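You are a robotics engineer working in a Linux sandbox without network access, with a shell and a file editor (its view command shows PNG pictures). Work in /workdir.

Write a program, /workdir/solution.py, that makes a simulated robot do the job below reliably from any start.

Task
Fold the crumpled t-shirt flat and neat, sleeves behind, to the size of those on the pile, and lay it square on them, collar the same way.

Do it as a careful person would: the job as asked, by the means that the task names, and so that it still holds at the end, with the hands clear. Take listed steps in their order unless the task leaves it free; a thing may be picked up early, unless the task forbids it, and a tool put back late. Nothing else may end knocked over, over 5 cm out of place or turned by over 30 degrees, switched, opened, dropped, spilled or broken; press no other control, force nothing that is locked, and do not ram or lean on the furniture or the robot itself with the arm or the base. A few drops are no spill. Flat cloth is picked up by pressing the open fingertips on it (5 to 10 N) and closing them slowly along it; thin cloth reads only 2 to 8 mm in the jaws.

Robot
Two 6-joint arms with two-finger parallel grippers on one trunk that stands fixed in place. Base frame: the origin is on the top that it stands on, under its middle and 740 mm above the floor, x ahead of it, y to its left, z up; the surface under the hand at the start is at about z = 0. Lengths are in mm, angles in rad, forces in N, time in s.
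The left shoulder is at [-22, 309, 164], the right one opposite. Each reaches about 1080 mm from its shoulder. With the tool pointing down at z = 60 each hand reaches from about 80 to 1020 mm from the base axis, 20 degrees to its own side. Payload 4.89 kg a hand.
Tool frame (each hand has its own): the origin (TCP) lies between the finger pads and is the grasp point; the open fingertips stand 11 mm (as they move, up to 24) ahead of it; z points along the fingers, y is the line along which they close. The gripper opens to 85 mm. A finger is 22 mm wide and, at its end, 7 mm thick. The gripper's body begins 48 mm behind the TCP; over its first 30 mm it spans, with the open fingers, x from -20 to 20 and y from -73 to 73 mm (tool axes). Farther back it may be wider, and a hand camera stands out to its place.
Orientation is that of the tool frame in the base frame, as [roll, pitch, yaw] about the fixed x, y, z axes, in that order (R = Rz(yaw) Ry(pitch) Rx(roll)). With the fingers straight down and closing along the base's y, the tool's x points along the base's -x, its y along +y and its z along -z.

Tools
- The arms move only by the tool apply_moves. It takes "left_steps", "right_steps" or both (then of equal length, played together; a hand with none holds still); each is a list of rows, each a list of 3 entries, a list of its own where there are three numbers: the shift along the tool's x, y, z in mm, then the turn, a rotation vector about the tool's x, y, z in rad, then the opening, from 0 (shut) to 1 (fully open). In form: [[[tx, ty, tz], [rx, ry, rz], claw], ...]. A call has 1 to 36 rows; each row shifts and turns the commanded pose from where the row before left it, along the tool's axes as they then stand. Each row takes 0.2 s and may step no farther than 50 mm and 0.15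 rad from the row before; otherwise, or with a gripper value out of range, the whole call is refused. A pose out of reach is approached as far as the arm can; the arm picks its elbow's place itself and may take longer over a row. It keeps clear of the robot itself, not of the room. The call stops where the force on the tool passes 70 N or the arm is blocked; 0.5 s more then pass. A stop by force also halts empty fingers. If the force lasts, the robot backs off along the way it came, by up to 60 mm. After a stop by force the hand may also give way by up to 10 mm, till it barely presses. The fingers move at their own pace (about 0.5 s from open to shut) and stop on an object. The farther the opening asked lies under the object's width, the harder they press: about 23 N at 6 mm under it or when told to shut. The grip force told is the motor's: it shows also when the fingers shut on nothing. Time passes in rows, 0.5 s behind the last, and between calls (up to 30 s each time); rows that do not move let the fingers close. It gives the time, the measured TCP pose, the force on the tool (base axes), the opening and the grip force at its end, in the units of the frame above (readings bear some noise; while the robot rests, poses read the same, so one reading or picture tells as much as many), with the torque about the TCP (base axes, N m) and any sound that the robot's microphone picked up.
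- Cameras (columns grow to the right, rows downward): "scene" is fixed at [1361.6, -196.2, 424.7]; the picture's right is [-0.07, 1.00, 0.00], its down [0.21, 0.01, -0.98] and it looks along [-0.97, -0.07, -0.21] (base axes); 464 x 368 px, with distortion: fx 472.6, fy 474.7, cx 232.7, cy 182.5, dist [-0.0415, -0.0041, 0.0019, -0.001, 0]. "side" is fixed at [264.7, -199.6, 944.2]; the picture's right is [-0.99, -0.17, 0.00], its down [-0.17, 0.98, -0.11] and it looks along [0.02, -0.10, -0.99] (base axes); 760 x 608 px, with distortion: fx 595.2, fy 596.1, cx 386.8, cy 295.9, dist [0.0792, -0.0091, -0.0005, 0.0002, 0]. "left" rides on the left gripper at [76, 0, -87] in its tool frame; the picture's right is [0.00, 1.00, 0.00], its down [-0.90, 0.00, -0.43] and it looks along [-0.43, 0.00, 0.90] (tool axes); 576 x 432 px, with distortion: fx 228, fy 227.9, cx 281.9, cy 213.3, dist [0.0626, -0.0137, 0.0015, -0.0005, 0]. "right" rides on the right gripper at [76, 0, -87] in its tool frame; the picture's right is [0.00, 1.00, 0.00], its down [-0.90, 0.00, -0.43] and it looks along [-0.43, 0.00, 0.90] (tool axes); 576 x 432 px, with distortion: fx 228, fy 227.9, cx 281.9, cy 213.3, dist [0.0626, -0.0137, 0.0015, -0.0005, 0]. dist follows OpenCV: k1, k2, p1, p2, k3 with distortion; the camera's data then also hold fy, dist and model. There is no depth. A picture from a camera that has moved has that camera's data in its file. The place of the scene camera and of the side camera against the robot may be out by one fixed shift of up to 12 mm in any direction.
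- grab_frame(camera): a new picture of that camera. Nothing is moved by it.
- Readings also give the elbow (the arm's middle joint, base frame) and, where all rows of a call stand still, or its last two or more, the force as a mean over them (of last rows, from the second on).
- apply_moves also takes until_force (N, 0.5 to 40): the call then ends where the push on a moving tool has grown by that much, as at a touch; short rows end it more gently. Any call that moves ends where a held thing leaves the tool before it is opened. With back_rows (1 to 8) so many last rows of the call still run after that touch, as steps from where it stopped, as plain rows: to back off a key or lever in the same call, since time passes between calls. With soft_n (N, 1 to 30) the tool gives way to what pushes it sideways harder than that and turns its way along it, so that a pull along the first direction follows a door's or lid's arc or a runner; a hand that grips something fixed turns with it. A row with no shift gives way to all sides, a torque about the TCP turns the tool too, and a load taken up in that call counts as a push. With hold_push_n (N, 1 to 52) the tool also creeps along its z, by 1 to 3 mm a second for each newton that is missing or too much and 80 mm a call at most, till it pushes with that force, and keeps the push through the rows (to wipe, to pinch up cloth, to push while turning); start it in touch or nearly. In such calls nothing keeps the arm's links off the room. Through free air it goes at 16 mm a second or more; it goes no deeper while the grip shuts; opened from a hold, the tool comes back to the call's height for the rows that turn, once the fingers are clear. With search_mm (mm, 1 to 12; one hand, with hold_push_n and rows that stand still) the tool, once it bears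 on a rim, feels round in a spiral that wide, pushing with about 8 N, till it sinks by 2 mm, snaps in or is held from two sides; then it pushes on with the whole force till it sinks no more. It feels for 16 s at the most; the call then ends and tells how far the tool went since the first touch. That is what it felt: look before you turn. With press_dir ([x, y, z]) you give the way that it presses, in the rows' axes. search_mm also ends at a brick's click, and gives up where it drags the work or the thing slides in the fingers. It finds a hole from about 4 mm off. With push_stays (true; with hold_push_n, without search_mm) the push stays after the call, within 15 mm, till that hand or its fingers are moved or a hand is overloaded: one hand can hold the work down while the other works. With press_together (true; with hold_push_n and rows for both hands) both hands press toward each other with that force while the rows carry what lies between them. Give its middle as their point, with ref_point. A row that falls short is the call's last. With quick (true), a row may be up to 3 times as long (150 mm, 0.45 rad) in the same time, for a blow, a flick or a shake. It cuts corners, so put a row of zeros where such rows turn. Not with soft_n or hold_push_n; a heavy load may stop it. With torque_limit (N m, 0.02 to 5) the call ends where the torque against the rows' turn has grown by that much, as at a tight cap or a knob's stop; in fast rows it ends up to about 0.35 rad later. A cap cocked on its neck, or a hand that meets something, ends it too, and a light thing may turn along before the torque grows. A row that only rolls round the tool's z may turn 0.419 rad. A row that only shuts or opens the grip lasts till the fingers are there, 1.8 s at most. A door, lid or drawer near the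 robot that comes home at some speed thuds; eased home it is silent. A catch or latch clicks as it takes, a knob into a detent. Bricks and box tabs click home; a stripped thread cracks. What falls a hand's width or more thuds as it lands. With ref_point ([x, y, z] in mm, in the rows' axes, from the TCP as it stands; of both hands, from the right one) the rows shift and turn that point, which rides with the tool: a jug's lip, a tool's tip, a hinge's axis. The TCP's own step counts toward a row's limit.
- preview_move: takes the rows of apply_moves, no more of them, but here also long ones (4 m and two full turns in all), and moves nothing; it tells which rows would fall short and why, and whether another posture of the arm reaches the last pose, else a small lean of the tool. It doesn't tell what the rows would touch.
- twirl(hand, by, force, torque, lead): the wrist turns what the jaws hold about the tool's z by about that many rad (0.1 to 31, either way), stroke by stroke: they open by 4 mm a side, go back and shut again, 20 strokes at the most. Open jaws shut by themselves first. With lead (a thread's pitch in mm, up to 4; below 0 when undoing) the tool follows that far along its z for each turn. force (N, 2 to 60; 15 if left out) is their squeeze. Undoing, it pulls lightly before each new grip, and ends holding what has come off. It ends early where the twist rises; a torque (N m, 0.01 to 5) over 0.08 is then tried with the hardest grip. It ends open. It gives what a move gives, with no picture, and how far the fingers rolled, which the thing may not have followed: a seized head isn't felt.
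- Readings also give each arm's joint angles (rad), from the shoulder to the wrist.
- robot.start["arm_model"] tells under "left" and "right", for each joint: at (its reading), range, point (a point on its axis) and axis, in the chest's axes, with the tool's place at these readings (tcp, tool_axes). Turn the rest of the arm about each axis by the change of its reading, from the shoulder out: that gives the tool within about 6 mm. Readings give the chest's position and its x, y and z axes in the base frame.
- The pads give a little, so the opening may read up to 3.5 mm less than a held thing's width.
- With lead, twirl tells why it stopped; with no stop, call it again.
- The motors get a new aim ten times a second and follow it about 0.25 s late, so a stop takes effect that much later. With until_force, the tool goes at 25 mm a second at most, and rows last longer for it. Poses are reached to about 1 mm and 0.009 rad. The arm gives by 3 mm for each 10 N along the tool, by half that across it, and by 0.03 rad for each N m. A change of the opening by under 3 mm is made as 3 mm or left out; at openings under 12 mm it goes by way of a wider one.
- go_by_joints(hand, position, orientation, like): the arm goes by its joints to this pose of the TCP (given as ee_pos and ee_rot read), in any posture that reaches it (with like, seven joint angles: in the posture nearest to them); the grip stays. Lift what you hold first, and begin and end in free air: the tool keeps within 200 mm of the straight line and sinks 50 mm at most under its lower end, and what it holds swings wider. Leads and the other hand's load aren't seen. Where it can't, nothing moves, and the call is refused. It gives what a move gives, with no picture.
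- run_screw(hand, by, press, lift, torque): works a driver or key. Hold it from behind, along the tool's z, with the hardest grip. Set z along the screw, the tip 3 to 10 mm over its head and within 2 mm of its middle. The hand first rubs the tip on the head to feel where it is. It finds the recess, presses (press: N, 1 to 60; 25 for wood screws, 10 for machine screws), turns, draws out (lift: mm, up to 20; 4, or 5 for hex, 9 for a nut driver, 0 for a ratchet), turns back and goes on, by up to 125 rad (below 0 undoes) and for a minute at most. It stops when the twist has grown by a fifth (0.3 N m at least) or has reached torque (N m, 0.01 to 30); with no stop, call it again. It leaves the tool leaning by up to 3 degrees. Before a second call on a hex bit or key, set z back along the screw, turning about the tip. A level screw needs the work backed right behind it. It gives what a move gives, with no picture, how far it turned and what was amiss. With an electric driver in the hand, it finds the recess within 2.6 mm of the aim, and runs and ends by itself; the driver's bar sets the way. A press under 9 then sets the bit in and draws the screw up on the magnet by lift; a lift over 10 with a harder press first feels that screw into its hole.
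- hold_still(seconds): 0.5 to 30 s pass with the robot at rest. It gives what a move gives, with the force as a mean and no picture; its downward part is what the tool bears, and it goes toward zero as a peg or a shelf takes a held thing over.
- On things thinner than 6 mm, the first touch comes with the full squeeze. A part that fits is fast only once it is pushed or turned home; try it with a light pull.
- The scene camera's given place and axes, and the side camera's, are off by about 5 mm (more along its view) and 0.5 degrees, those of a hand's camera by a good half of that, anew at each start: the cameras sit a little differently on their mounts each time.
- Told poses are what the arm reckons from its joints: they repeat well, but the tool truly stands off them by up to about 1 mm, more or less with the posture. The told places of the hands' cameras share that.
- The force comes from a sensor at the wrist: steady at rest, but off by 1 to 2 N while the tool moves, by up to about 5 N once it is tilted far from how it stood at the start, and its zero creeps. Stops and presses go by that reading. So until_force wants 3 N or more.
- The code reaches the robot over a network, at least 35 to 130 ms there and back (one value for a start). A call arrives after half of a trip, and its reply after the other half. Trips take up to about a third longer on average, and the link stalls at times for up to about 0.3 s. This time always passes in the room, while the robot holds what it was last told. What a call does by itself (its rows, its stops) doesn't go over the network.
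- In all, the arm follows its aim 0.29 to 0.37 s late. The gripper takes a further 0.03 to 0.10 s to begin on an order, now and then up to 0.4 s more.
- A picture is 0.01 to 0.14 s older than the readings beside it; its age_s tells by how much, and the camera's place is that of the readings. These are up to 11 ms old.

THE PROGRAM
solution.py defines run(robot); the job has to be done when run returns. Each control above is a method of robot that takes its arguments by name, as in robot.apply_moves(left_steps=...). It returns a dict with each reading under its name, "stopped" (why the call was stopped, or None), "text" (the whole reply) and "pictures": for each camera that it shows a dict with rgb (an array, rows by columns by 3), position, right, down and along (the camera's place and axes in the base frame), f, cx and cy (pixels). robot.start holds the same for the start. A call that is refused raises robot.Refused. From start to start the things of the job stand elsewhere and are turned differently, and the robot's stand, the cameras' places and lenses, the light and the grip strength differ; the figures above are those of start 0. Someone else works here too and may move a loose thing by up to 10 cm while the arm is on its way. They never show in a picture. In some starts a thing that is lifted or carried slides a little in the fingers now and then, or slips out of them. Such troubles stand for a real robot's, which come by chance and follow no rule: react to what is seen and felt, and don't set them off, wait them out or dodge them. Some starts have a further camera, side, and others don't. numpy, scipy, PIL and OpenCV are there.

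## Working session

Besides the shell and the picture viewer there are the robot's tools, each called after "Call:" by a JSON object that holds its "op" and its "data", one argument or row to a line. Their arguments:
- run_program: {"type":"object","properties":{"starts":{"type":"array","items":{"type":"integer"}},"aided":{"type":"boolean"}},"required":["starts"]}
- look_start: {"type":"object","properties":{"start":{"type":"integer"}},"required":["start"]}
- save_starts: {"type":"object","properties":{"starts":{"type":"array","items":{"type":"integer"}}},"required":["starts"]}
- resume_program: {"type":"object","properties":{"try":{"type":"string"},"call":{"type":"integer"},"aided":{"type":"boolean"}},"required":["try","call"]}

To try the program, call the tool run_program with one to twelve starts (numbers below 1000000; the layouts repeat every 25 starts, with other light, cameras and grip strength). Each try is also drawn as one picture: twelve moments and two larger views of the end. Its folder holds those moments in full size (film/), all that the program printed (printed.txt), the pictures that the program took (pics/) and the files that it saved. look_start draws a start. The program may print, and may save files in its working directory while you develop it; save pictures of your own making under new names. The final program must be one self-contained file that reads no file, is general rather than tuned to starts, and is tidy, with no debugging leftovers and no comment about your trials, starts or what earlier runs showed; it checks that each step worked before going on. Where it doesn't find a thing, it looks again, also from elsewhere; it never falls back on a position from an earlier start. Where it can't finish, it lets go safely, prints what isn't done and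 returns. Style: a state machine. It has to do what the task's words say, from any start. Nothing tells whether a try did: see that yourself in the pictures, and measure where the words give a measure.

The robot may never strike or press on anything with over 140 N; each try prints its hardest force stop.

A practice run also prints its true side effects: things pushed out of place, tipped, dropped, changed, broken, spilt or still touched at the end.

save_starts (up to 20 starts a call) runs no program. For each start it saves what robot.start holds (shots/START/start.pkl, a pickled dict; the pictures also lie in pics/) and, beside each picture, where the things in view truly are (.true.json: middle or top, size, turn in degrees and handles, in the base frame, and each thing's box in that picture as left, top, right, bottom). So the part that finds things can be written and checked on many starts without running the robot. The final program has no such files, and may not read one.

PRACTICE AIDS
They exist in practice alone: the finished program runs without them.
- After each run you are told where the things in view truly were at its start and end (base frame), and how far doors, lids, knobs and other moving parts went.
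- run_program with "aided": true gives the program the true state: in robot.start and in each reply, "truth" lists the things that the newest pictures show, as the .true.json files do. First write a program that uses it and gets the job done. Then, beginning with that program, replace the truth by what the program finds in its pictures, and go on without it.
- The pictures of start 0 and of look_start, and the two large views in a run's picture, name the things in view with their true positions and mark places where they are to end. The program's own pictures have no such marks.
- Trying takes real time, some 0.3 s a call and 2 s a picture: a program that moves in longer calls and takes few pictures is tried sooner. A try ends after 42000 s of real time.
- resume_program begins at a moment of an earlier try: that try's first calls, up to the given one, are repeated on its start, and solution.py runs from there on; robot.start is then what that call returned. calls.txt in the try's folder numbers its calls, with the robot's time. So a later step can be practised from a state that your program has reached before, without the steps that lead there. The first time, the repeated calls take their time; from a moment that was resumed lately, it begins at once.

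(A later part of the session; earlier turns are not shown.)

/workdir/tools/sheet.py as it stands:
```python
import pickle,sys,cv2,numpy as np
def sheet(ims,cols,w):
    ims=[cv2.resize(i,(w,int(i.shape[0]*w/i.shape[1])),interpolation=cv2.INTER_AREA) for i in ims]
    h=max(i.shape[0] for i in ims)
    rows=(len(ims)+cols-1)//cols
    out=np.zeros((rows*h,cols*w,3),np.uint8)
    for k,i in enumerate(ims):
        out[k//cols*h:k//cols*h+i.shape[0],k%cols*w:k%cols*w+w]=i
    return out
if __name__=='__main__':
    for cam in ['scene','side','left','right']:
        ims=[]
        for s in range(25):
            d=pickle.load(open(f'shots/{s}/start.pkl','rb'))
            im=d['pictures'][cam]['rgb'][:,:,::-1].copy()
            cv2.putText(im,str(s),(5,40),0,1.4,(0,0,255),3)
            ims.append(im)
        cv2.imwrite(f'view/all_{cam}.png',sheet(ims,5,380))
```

Call:
{"op": "run_program", "data": {
  "starts": [13,14,15,16,17,18,19,20,21,22,23,24],
  "aided": true
}}

```text
start 13: the program ran to its end; ended at 141 s after 66 calls; force stops 0; side effects: none; picture: runs/016_start13/film.png
truly, at the start (base frame, mm): blue work t-shirt middle [284.0, -185.0, 16.0], its own corners (two of the hem, then the upper outer ends) [[322.0, -151.0, 36.0], [205.0, -114.0, 38.0], [228.0, -207.0, 35.0], [364.0, -178.0, 43.0]], the middle of its top edge [237.0, -310.0, 35.0], 30% lying open
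truly, at the end (base frame, mm): blue work t-shirt middle [372.0, -290.0, -3.0], its own corners (two of the hem, then the upper outer ends) [[559.0, -600.0, -47.0], [203.0, -675.0, 2.0], [355.0, -161.0, 7.0], [578.0, -97.0, -111.0]], the middle of its top edge [304.0, 7.0, 2.0], 74% lying open

start 14: the program ran to its end; ended at 161 s after 66 calls; force stops 0; side effects: none; picture: runs/016_start14/film.png
truly, at the start (base frame, mm): blue work t-shirt middle [244.0, -181.0, 16.0], its own corners (two of the hem, then the upper outer ends) [[294.0, -177.0, 36.0], [223.0, -77.0, 38.0], [186.0, -165.0, 35.0], [313.0, -224.0, 43.0]], the middle of its top edge [131.0, -253.0, 35.0], 30% lying open; folded blue t-shirt middle [347.0, 294.0, 29.0], turned 91.0 degrees; folded blue t-shirt middle [329.0, 289.0, 9.0], turned 89.0 degrees
truly, at the end (base frame, mm): blue work t-shirt middle [327.0, -302.0, 3.0], its own corners (two of the hem, then the upper outer ends) [[302.0, -664.0, 8.0], [570.0, -637.0, -6.0], [570.0, -87.0, -65.0], [291.0, -163.0, 6.0]], the middle of its top edge [250.0, -1.0, 2.0], 76% lying open

start 15: the program ran to its end; ended at 151 s after 67 calls; force stops 0; side effects: none; picture: runs/016_start15/film.png
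truly, at the start (base frame, mm): blue work t-shirt middle [261.0, -191.0, 16.0], its own corners (two of the hem, then the upper outer ends) [[311.0, -187.0, 36.0], [240.0, -88.0, 38.0], [203.0, -175.0, 35.0], [330.0, -234.0, 43.0]], the middle of its top edge [149.0, -263.0, 35.0], 30% lying open; folded blue t-shirt middle [347.0, 294.0, 29.0], turned 91.0 degrees; folded blue t-shirt middle [329.0, 289.0, 9.0], turned 89.0 degrees
truly, at the end (base frame, mm): blue work t-shirt middle [312.0, -327.0, 6.0], its own corners (two of the hem, then the upper outer ends) [[468.0, -644.0, 2.0], [339.0, -670.0, 4.0], [288.0, -209.0, 11.0], [577.0, -154.0, -20.0]], the middle of its top edge [225.0, -28.0, 2.0], 61% lying open

start 16: the program ran to its end; ended at 149 s after 69 calls; force stops 0; side effects: none; picture: runs/016_start16/film.png
truly, at the start (base frame, mm): blue work t-shirt middle [275.0, -183.0, 16.0], its own corners (two of the hem, then the upper outer ends) [[324.0, -171.0, 36.0], [237.0, -85.0, 38.0], [215.0, -178.0, 35.0], [350.0, -214.0, 43.0]], the middle of its top edge [176.0, -273.0, 35.0], 30% lying open; folded blue t-shirt middle [346.0, 294.0, 29.0], turned 91.0 degrees; folded blue t-shirt middle [329.0, 289.0, 9.0], turned 89.0 degrees
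truly, at the end (base frame, mm): blue work t-shirt middle [324.0, -298.0, 4.0], its own corners (two of the hem, then the upper outer ends) [[341.0, -652.0, 9.0], [567.0, -631.0, 3.0], [571.0, -83.0, -46.0], [294.0, -167.0, 5.0]], the middle of its top edge [235.0, 4.0, 2.0], 72% lying open

start 17: the program ran to its end; ended at 215 s after 89 calls; force stops 0; side effects: work tee is still touched; picture: runs/016_start17/film.png
truly, at the start (base frame, mm): blue work t-shirt middle [286.0, -202.0, 16.0], its own corners (two of the hem, then the upper outer ends) [[322.0, -166.0, 36.0], [203.0, -137.0, 38.0], [232.0, -228.0, 35.0], [366.0, -190.0, 43.0]], the middle of its top edge [248.0, -330.0, 35.0], 29% lying open; folded blue t-shirt middle [346.0, 294.0, 29.0], turned 91.0 degrees
truly, at the end (base frame, mm): blue work t-shirt middle [353.0, 302.0, 54.0], its own corners (two of the hem, then the upper outer ends) [[252.0, 282.0, 45.0], [234.0, 401.0, 42.0], [304.0, 404.0, 48.0], [265.0, 205.0, 50.0]], the middle of its top edge [235.0, 303.0, 78.0], 26% lying open; folded blue t-shirt middle [329.0, 289.0, 9.0], turned 89.0 degrees; folded blue t-shirt middle [347.0, 294.0, 29.0], turned 91.0 degrees

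start 18: the program ran to its end; ended at 142 s after 61 calls; force stops 0; side effects: none; picture: runs/016_start18/film.png
truly, at the start (base frame, mm): blue work t-shirt middle [322.0, -139.0, 16.0], its own corners (two of the hem, then the upper outer ends) [[368.0, -119.0, 36.0], [267.0, -49.0, 38.0], [262.0, -145.0, 35.0], [401.0, -156.0, 43.0]], the middle of its top edge [241.0, -246.0, 35.0], 30% lying open; folded blue t-shirt middle [347.0, 294.0, 29.0], turned 91.0 degrees
truly, at the end (base frame, mm): blue work t-shirt middle [336.0, -293.0, 1.0], its own corners (two of the hem, then the upper outer ends) [[248.0, -681.0, 8.0], [567.0, -611.0, -43.0], [564.0, -58.0, -70.0], [294.0, -132.0, 5.0]], the middle of its top edge [249.0, 2.0, 2.0], 79% lying open

start 19: the program ran to its end; ended at 167 s after 69 calls; force stops 0; side effects: none; picture: runs/016_start19/film.png
truly, at the start (base frame, mm): blue work t-shirt middle [305.0, -229.0, 16.0], its own corners (two of the hem, then the upper outer ends) [[349.0, -205.0, 36.0], [244.0, -144.0, 38.0], [246.0, -239.0, 35.0], [385.0, -240.0, 43.0]], the middle of its top edge [232.0, -341.0, 35.0], 30% lying open
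truly, at the end (base frame, mm): blue work t-shirt middle [322.0, -284.0, 4.0], its own corners (two of the hem, then the upper outer ends) [[344.0, -641.0, 8.0], [562.0, -608.0, -15.0], [565.0, -58.0, -39.0], [298.0, -155.0, 5.0]], the middle of its top edge [221.0, 13.0, 2.0], 72% lying open

start 20: the program ran to its end; ended at 192 s after 82 calls; force stops 0; side effects: none; picture: runs/016_start20/film.png
truly, at the start (base frame, mm): blue work t-shirt middle [340.0, -270.0, 16.0], its own corners (two of the hem, then the upper outer ends) [[385.0, -247.0, 36.0], [281.0, -183.0, 38.0], [281.0, -279.0, 35.0], [420.0, -283.0, 43.0]], the middle of its top edge [265.0, -381.0, 35.0], 29% lying open; folded blue t-shirt middle [347.0, 244.0, 29.0], turned 91.0 degrees; folded blue t-shirt middle [329.0, 239.0, 9.0], turned 89.0 degrees
truly, at the end (base frame, mm): blue work t-shirt middle [364.0, 240.0, 51.0], its own corners (two of the hem, then the upper outer ends) [[247.0, 134.0, 41.0], [257.0, 382.0, 50.0], [274.0, 354.0, 47.0], [345.0, 87.0, 56.0]], the middle of its top edge [176.0, 204.0, 41.0], 32% lying open; folded blue t-shirt middle [347.0, 244.0, 29.0], turned 91.0 degrees; folded blue t-shirt middle [329.0, 239.0, 9.0], turned 89.0 degrees

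start 21: the program ran to its end; ended at 160 s after 67 calls; force stops 0; side effects: none; picture: runs/016_start21/film.png
truly, at the start (base frame, mm): blue work t-shirt middle [293.0, -207.0, 16.0], its own corners (two of the hem, then the upper outer ends) [[341.0, -190.0, 36.0], [246.0, -113.0, 38.0], [233.0, -208.0, 35.0], [371.0, -230.0, 43.0]], the middle of its top edge [204.0, -307.0, 35.0], 30% lying open
truly, at the end (base frame, mm): blue work t-shirt middle [327.0, -315.0, 4.0], its own corners (two of the hem, then the upper outer ends) [[297.0, -662.0, 27.0], [526.0, -642.0, 5.0], [574.0, -117.0, -55.0], [311.0, -165.0, 5.0]], the middle of its top edge [243.0, -22.0, 2.0], 71% lying open

start 22: the program ran to its end; ended at 158 s after 57 calls; force stops 0; side effects: none; picture: runs/016_start22/film.png
truly, at the start (base frame, mm): blue work t-shirt middle [346.0, -225.0, 16.0], its own corners (two of the hem, then the upper outer ends) [[392.0, -203.0, 36.0], [290.0, -135.0, 38.0], [287.0, -231.0, 35.0], [426.0, -240.0, 43.0]], the middle of its top edge [267.0, -332.0, 35.0], 30% lying open
truly, at the end (base frame, mm): blue work t-shirt middle [330.0, -298.0, 4.0], its own corners (two of the hem, then the upper outer ends) [[342.0, -646.0, 18.0], [563.0, -628.0, 0.0], [569.0, -87.0, -57.0], [296.0, -168.0, 6.0]], the middle of its top edge [243.0, -1.0, 2.0], 73% lying open

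start 23: the program ran to its end; ended at 157 s after 65 calls; force stops 0; side effects: none; picture: runs/016_start23/film.png
truly, at the start (base frame, mm): blue work t-shirt middle [314.0, -205.0, 16.0], its own corners (two of the hem, then the upper outer ends) [[358.0, -182.0, 36.0], [254.0, -118.0, 38.0], [254.0, -214.0, 35.0], [393.0, -217.0, 43.0]], the middle of its top edge [239.0, -316.0, 35.0], 29% lying open; folded blue t-shirt middle [346.0, 294.0, 29.0], turned 91.0 degrees
truly, at the end (base frame, mm): blue work t-shirt middle [371.0, 290.0, 50.0], its own corners (two of the hem, then the upper outer ends) [[247.0, 171.0, 41.0], [276.0, 481.0, 10.0], [258.0, 364.0, 42.0], [336.0, 159.0, 46.0]], the middle of its top edge [226.0, 218.0, 51.0], 32% lying open

start 24: the program ran to its end; ended at 185 s after 82 calls; force stops 0; side effects: none; picture: runs/016_start24/film.png
truly, at the start (base frame, mm): blue work t-shirt middle [260.0, -186.0, 16.0], its own corners (two of the hem, then the upper outer ends) [[298.0, -152.0, 36.0], [181.0, -116.0, 38.0], [204.0, -209.0, 35.0], [340.0, -178.0, 43.0]], the middle of its top edge [214.0, -311.0, 35.0], 30% lying open
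truly, at the end (base frame, mm): blue work t-shirt middle [357.0, 303.0, 50.0], its own corners (two of the hem, then the upper outer ends) [[244.0, 294.0, 49.0], [249.0, 455.0, 29.0], [255.0, 391.0, 46.0], [332.0, 145.0, 23.0]], the middle of its top edge [163.0, 291.0, 40.0], 31% lying open
```

```bash
cd /workdir; for n in 13 14 15 16 17 18 19 20 21 22 23 24; do echo "== $n"; grep -E "^layout|^   [0-9]+ t=|STOP|text:|END|FINAL|Error|^-- recover" runs/016_start$n/log.txt | sed -E 's/n=[0-9]+ +//' | cut -c1-230; tail -2 runs/016_start$n/log.txt | head -1 | cut -c1-30; done
```

```text
== 13
layout 13 taper 24.0
#5 [   26] t=8.1 find_pile L[402 281 49] w85.1 F[0.8 0.5 -0.2] R[330 -580 560] w85.1 F[0.3 0.2 0.3] STOP stopped in row 7 (left hand): the force on the tool changed by as much as was asked; the c
   1 t=13.1 survey>draw_out
   2 t=46.1 take_tail>spread
   3 t=58.2 survey>take_side mis 0.23 lw False up True cr 270 340
   4 t=86.5 survey>take_side mis 0.10 lw True up False cr 134 238
     text: left hand out of reach, approached as far as the arm can: row 6 (row 6: the arm would meet the other arm; short by 49.0 mm and 0.192 rad) | right hand out of reach, approached as far as the arm can: row 6 (row 6: the ar
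     text: right hand out of reach, approached as far as the arm can: row 4 (row 4: the arm would meet the other arm; short by 3.0 mm and 0.0 rad)
     text: right hand out of reach, approached as far as the arm can: row 5 (row 5: the arm would meet the other arm; short by 21.0 mm and 0.0 rad)
   5 t=104.2 survey>take_side mis 0.10 lw True up False cr 134 238
     text: left hand out of reach, approached as far as the arm can: row 6 (row 6: the arm would meet the other arm; short by 49.0 mm and 0.209 rad) | right hand out of reach, approached as far as the arm can: row 6 (row 6: the ar
     text: right hand out of reach, approached as far as the arm can: row 4 (row 4: the arm would meet the other arm; short by 5.0 mm and 0.0 rad)
     text: left hand out of reach, approached as far as the arm can: row 5 (row 5: the arm would meet the other arm; short by 12.0 mm and 0.0 rad) | right hand out of reach, approached as far as the arm can: row 5 (row 5: the arm 
   6 t=122.3 survey>take_side mis 0.10 lw True up False cr 131 240
     text: left hand out of reach, approached as far as the arm can: row 5 (row 5: the arm would meet the other arm; short by 7.0 mm and 0.035 rad)
     text: right hand out of reach, approached as far as the arm can: row 4 (row 4: the arm would meet the other arm; short by 3.0 mm and 0.0 rad)
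   7 t=141.3 survey>take_side mis 0.10 lw True up False cr 134 237
END Enough()
END Enough()
== 14
layout 14 taper 6.0
#5 [   21] t=8.5 find_pile L[402 281 50] w85.3 F[0.1 -0.2 -0.1] R[330 -580 560] w85.3 F[-0.1 -0.2 -0.3] STOP stopped in row 7 (left hand): the force on the tool changed by as much as was asked; the c
   1 t=13.6 survey>draw_out
   2 t=46.4 take_tail>spread
   3 t=59.7 survey>take_side mis 0.33 lw False up True cr 239 336
   4 t=85.6 survey>take_side mis 0.16 lw True up False cr 119 181
   5 t=112.2 survey>take_side mis 0.23 lw True up True cr 178 120
   6 t=134.6 survey>take_side mis 0.22 lw True up False cr 179 124
   7 t=160.7 survey>take_side mis 0.26 lw True up True cr 178 121
END Enough()
END Enough()
== 15
layout 15 taper 14.0
#5 [   25] t=8.1 find_pile L[395 276 49] w85.2 F[0.1 0.4 0.0] R[330 -580 560] w85.2 F[-0.2 0.5 -1.2] STOP stopped in row 7 (left hand): the force on the tool changed by as much as was asked; the c
   1 t=12.9 survey>draw_out
   2 t=41.0 take_tail>spread
   3 t=54.7 survey>take_side mis 0.24 lw False up True cr 216 353
   4 t=90.1 survey>draw_out mis 0.60 lw False up True cr 248 275
   5 t=113.6 take_tail>spread
   6 t=128.0 survey>take_side mis 0.24 lw False up True cr 247 250
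   7 t=150.6 survey>take_side mis 0.35 lw False up False cr 83 42
END Enough()
END Enough()
== 16
layout 16 taper 24.0
#5 [   22] t=8.3 find_pile L[393 277 50] w85.2 F[-0.1 -0.1 -0.2] R[330 -580 560] w85.2 F[0.2 0.1 0.0] STOP stopped in row 7 (left hand): the force on the tool changed by as much as was asked; the c
   1 t=12.3 survey>draw_out
   2 t=36.3 take_tail>spread
   3 t=48.2 survey>take_side mis 0.29 lw False up True cr 274 354
   4 t=78.2 survey>take_side mis 0.19 lw True up False cr 130 82
   5 t=100.6 survey>take_side mis 0.27 lw True up True cr 143 93
   6 t=128.0 survey>take_side mis 0.24 lw True up False cr 129 86
   7 t=149.2 survey>take_side mis 0.29 lw True up True cr 134 100
END Enough()
END Enough()
== 17
layout 17 taper 6.0
#5 [   26] t=8.0 find_pile L[394 278 50] w85.2 F[0.2 -0.6 -0.2] R[330 -580 560] w85.2 F[0.3 0.2 -0.2] STOP stopped in row 7 (left hand): the force on the tool changed by as much as was asked; the c
   1 t=12.0 survey>draw_out
   2 t=41.5 take_tail>spread
   3 t=55.2 survey>take_side mis 0.26 lw False up True cr 441 424
   4 t=76.3 survey>take_side mis 0.14 lw True up False cr 131 240
   5 t=95.7 survey>take_side mis 0.20 lw True up False cr 119 160
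   6 t=116.9 survey>take_side mis 0.25 lw True up True cr 145 107
   7 t=147.2 survey>fold_far_side mis 0.28 lw True up False cr 133 106
   8 t=200.9 take_shoulders>stack w 258 l 673 bulge 14 mis 2.7
END Enough()
END Enough()
== 18
layout 18 taper 14.0
#5 [   23] t=8.2 find_pile L[395 276 49] w85.1 F[-0.3 -0.1 -0.2] R[330 -580 560] w85.1 F[-0.5 0.0 -0.4] STOP stopped in row 7 (left hand): the force on the tool changed by as much as was asked; the c
   1 t=12.4 survey>draw_out
   2 t=45.1 take_tail>spread
   3 t=59.1 survey>take_side mis 0.21 lw False up True cr 297 373
   4 t=84.4 survey>take_side mis 0.33 lw True up True cr 97 210
   5 t=108.2 survey>take_side mis 0.25 lw True up False cr 188 184
   6 t=131.9 survey>take_side mis 0.34 lw True up True cr 208 216
     text: left hand out of reach, approached as far as the arm can: row 4 (row 4: the arm would meet the other arm; short by 45.0 mm and 0.157 rad) | right hand out of reach, approached as far as the arm can: row 4 (row 4: the ar
#57 [ 7726] t=138.6 take_side L[230 -62 328] w40.8 F[-0.6 0.0 0.5] R[254 -630 318] w40.8 F[-0.6 0.1 0.4] STOP stopped in row 4 (left hand): the arm was blocked (arm near the other arm); the commanded 
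-- recover at call 57
   7 t=142.0 survey>draw_out
END Enough()
END Enough()
== 19
layout 19 taper 24.0
#5 [   24] t=8.9 find_pile L[393 272 50] w85.2 F[0.5 0.3 -0.1] R[330 -580 560] w85.2 F[0.3 0.9 0.3] STOP stopped in row 7 (left hand): the force on the tool changed by as much as was asked; the c
   1 t=12.9 survey>draw_out
   2 t=41.2 take_tail>spread
   3 t=54.8 survey>take_side mis 0.30 lw False up True cr 369 393
   4 t=80.3 survey>take_side mis 0.36 lw False up False cr 112 168
   5 t=112.7 survey>take_side mis 0.33 lw True up True cr 153 81
   6 t=139.3 survey>take_side mis 0.37 lw False up False cr 147 101
   7 t=166.4 survey>take_side mis 0.36 lw False up True cr 131 102
END Enough()
END Enough()
== 20
layout 20 taper 6.0
#5 [   23] t=7.8 find_pile L[397 218 49] w85.2 F[0.6 -0.7 -0.6] R[330 -580 560] w85.2 F[-0.2 0.1 -0.1] STOP stopped in row 7 (left hand): the force on the tool changed by as much as was asked; the c
   1 t=11.7 survey>draw_out
   2 t=43.1 take_tail>spread
   3 t=55.1 survey>take_side mis 0.25 lw False up True cr 254 331
   4 t=82.3 survey>take_side mis 0.14 lw True up False cr 98 208
   5 t=106.3 survey>take_side mis 0.21 lw True up False cr 108 126
   6 t=131.6 survey>fold_far_side mis 0.20 lw True up False cr 134 103
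   7 t=171.2 take_shoulders>stack w 261 l 666 bulge 7 mis 2.7
FINAL {'name': 'blue work t-shirt', 'centre': [364.0, 240.0, 51.0], 'corners': [[527.0, 388.0, 50.0], [192.0, 356.0, 63.0], [182.0, 101.0, 62.0], [525.0, 87.0, 54.0]], 'top_z': 79.0, 'own_corners': [[247.0, 134.0, 41.0], [257.0, 3
FINAL {'name': 'blue work t-sh
== 21
layout 21 taper 14.0
#5 [   21] t=8.5 find_pile L[397 275 48] w85.2 F[0.0 -0.2 1.1] R[331 -580 560] w85.2 F[0.2 -0.1 0.0] STOP stopped in row 8 (left hand): the force on the tool changed by as much as was asked; the c
   1 t=12.6 survey>draw_out
   2 t=40.2 take_tail>spread
   3 t=52.5 survey>take_side mis 0.17 lw False up True cr 412 413
   4 t=79.8 survey>take_side mis 0.17 lw True up False cr 95 228
   5 t=103.5 survey>take_side mis 0.30 lw True up False cr 78 102
   6 t=131.3 survey>take_side mis 0.28 lw True up False cr 132 89
   7 t=159.4 survey>take_side mis 0.21 lw True up True cr 139 110
END Enough()
END Enough()
== 22
layout 22 taper 24.0
#5 [   24] t=8.3 find_pile L[402 264 50] w85.1 F[0.5 -0.1 -1.0] R[330 -580 559] w85.1 F[0.3 0.2 -0.3] STOP stopped in row 7 (left hand): the force on the tool changed by as much as was asked; the c
   1 t=12.7 survey>draw_out
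   2 t=45.9 take_tail>spread
   3 t=59.8 survey>take_side mis 0.32 lw False up False cr 226 377
   4 t=95.7 survey>take_side mis 0.48 lw False up True cr 112 210
   5 t=124.8 survey>take_side mis 0.14 lw True up False cr 152 83
   6 t=157.3 survey>take_side mis 0.24 lw True up True cr 141 109
END Enough()
END Enough()
== 23
layout 23 taper 6.0
#5 [   22] t=8.3 find_pile L[396 276 50] w85.2 F[0.0 -0.1 -0.3] R[330 -580 560] w85.2 F[0.2 0.0 0.1] STOP stopped in row 7 (left hand): the force on the tool changed by as much as was asked; the c
   1 t=12.7 survey>draw_out
   2 t=45.4 take_tail>spread
   3 t=59.6 survey>take_side mis 0.30 lw False up True cr 267 388
   4 t=98.8 survey>fold_far_side mis 0.20 lw True up False cr 132 94
   5 t=134.4 take_shoulders>stack w 281 l 667 bulge 19 mis 5.5
FINAL {'name': 'blue work t-shirt', 'centre': [371.0, 290.0, 50.0], 'corners': [[525.0, 133.0, 55.0], [519.0, 441.0, 57.0], [280.0, 494.0, 11.0], [207.0, 125.0, 51.0]], 'top_z': 90.0, 'own_corners': [[247.0, 171.0, 41.0], [276.0, 
FINAL {'name': 'blue work t-sh
== 24
layout 24 taper 14.0
#5 [   23] t=8.0 find_pile L[397 274 50] w85.2 F[-0.3 0.4 -0.5] R[330 -580 560] w85.2 F[-0.3 -0.3 0.2] STOP stopped in row 7 (left hand): the force on the tool changed by as much as was asked; the c
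   1 t=11.9 survey>draw_out
   2 t=44.0 take_tail>spread
   3 t=57.2 survey>take_side mis 0.31 lw False up True cr 272 378
   4 t=82.7 survey>take_side mis 0.06 lw True up False cr 146 222
   5 t=107.6 survey>take_side mis 0.25 lw True up True cr 149 153
   6 t=131.6 survey>fold_far_side mis 0.30 lw True up False cr 153 126
   7 t=165.1 take_shoulders>stack w 253 l 667 bulge 9 mis 2.3
FINAL {'name': 'blue work t-shirt', 'centre': [357.0, 303.0, 50.0], 'corners': [[521.0, 444.0, 53.0], [162.0, 428.0, 58.0], [177.0, 191.0, 85.0], [516.0, 162.0, 70.0]], 'top_z': 89.0, 'own_corners': [[244.0, 294.0, 49.0], [249.0, 
FINAL {'name': 'blue work t-sh
```

```bash
cd /workdir; cat > tools/vs.py <<'E'
import sys,glob,cv2,numpy as np
sys.path.insert(0,'/workdir/tools')
from sheet import sheet
run=sys.argv[1]; first=int(sys.argv[2]); cols=int(sys.argv[3]); rows=[]
for n in sys.argv[4:]:
    fs=sorted(glob.glob(f'/workdir/runs/{run}_start{n}/v*.jpg'))[first-1:first-1+cols]
    ims=[cv2.imread(f) for f in fs]
    ims=[np.vstack([im[:20,0:470],im[20:290,170:640]]) for im in ims]
    for im in ims: cv2.putText(im,n,(3,285),0,0.6,(0,0,255),2)
    ims+=[np.zeros((290,470,3),'u1')]*(cols-len(ims)); rows.append(np.hstack(ims))
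cv2.imwrite('/workdir/view/a.png',np.vstack(rows))
E
python3 tools/vs.py 016 3 4 13 14 15 16 17 18
```

```text
(no output)
```

View /workdir/view/a.png

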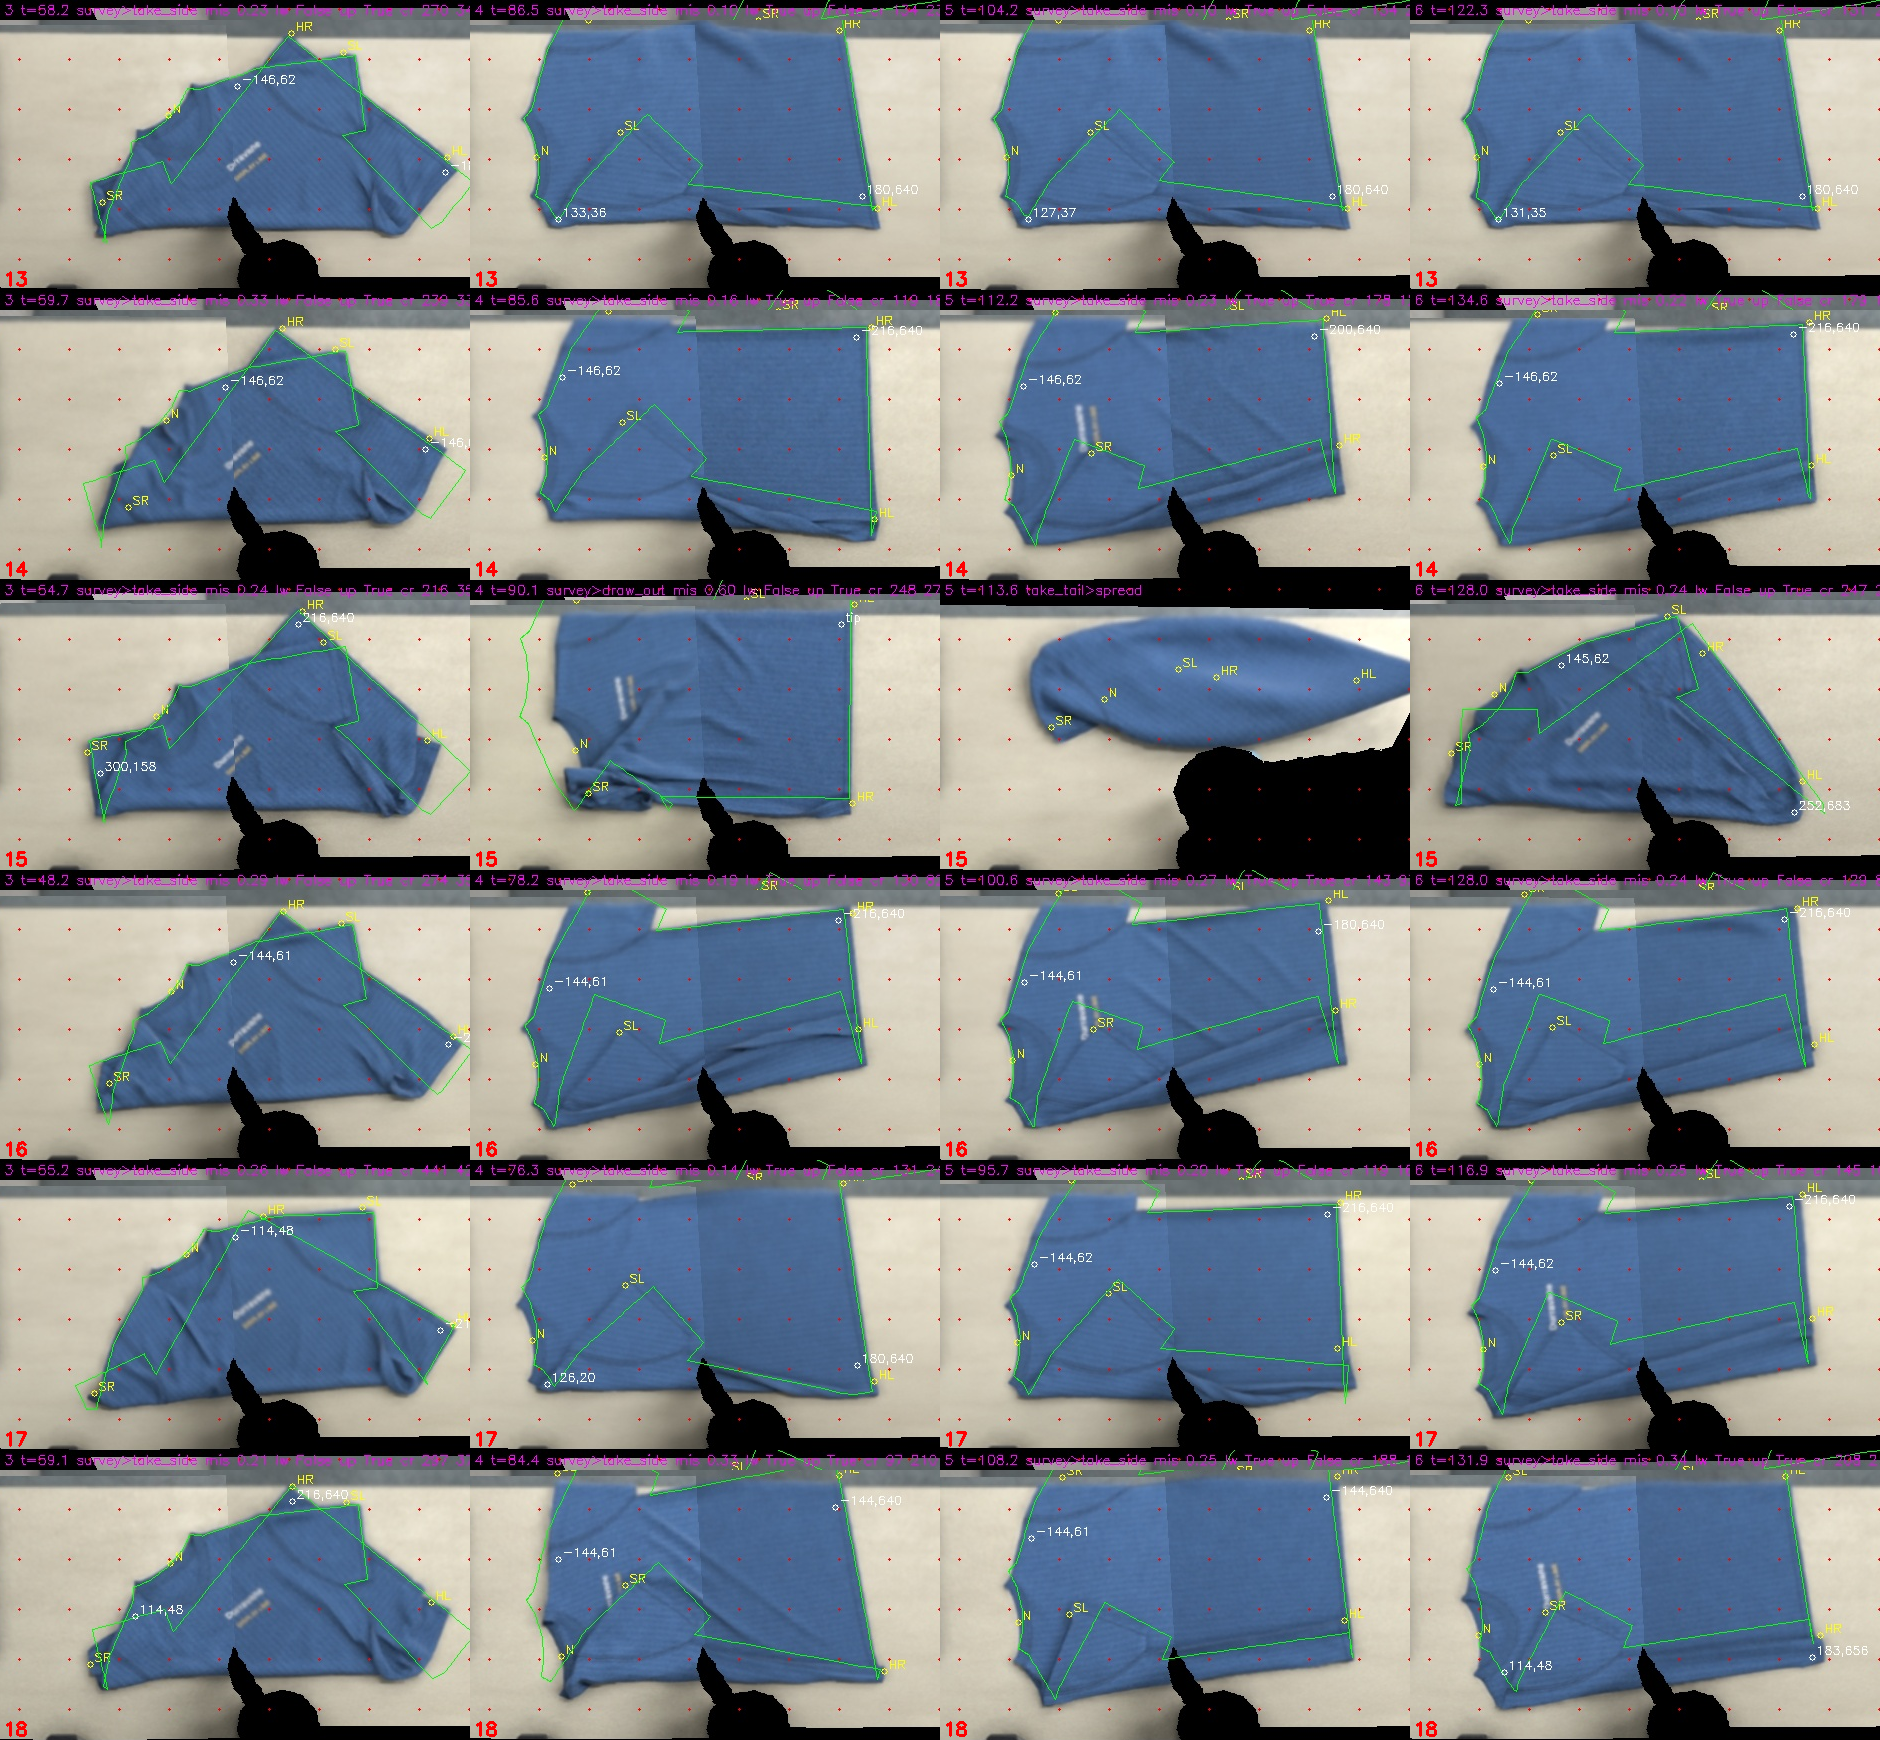

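```bash
cd /workdir; python3 tools/vs.py 016 3 4 19 20 21 22 23 24
```

```text
(no output)
```

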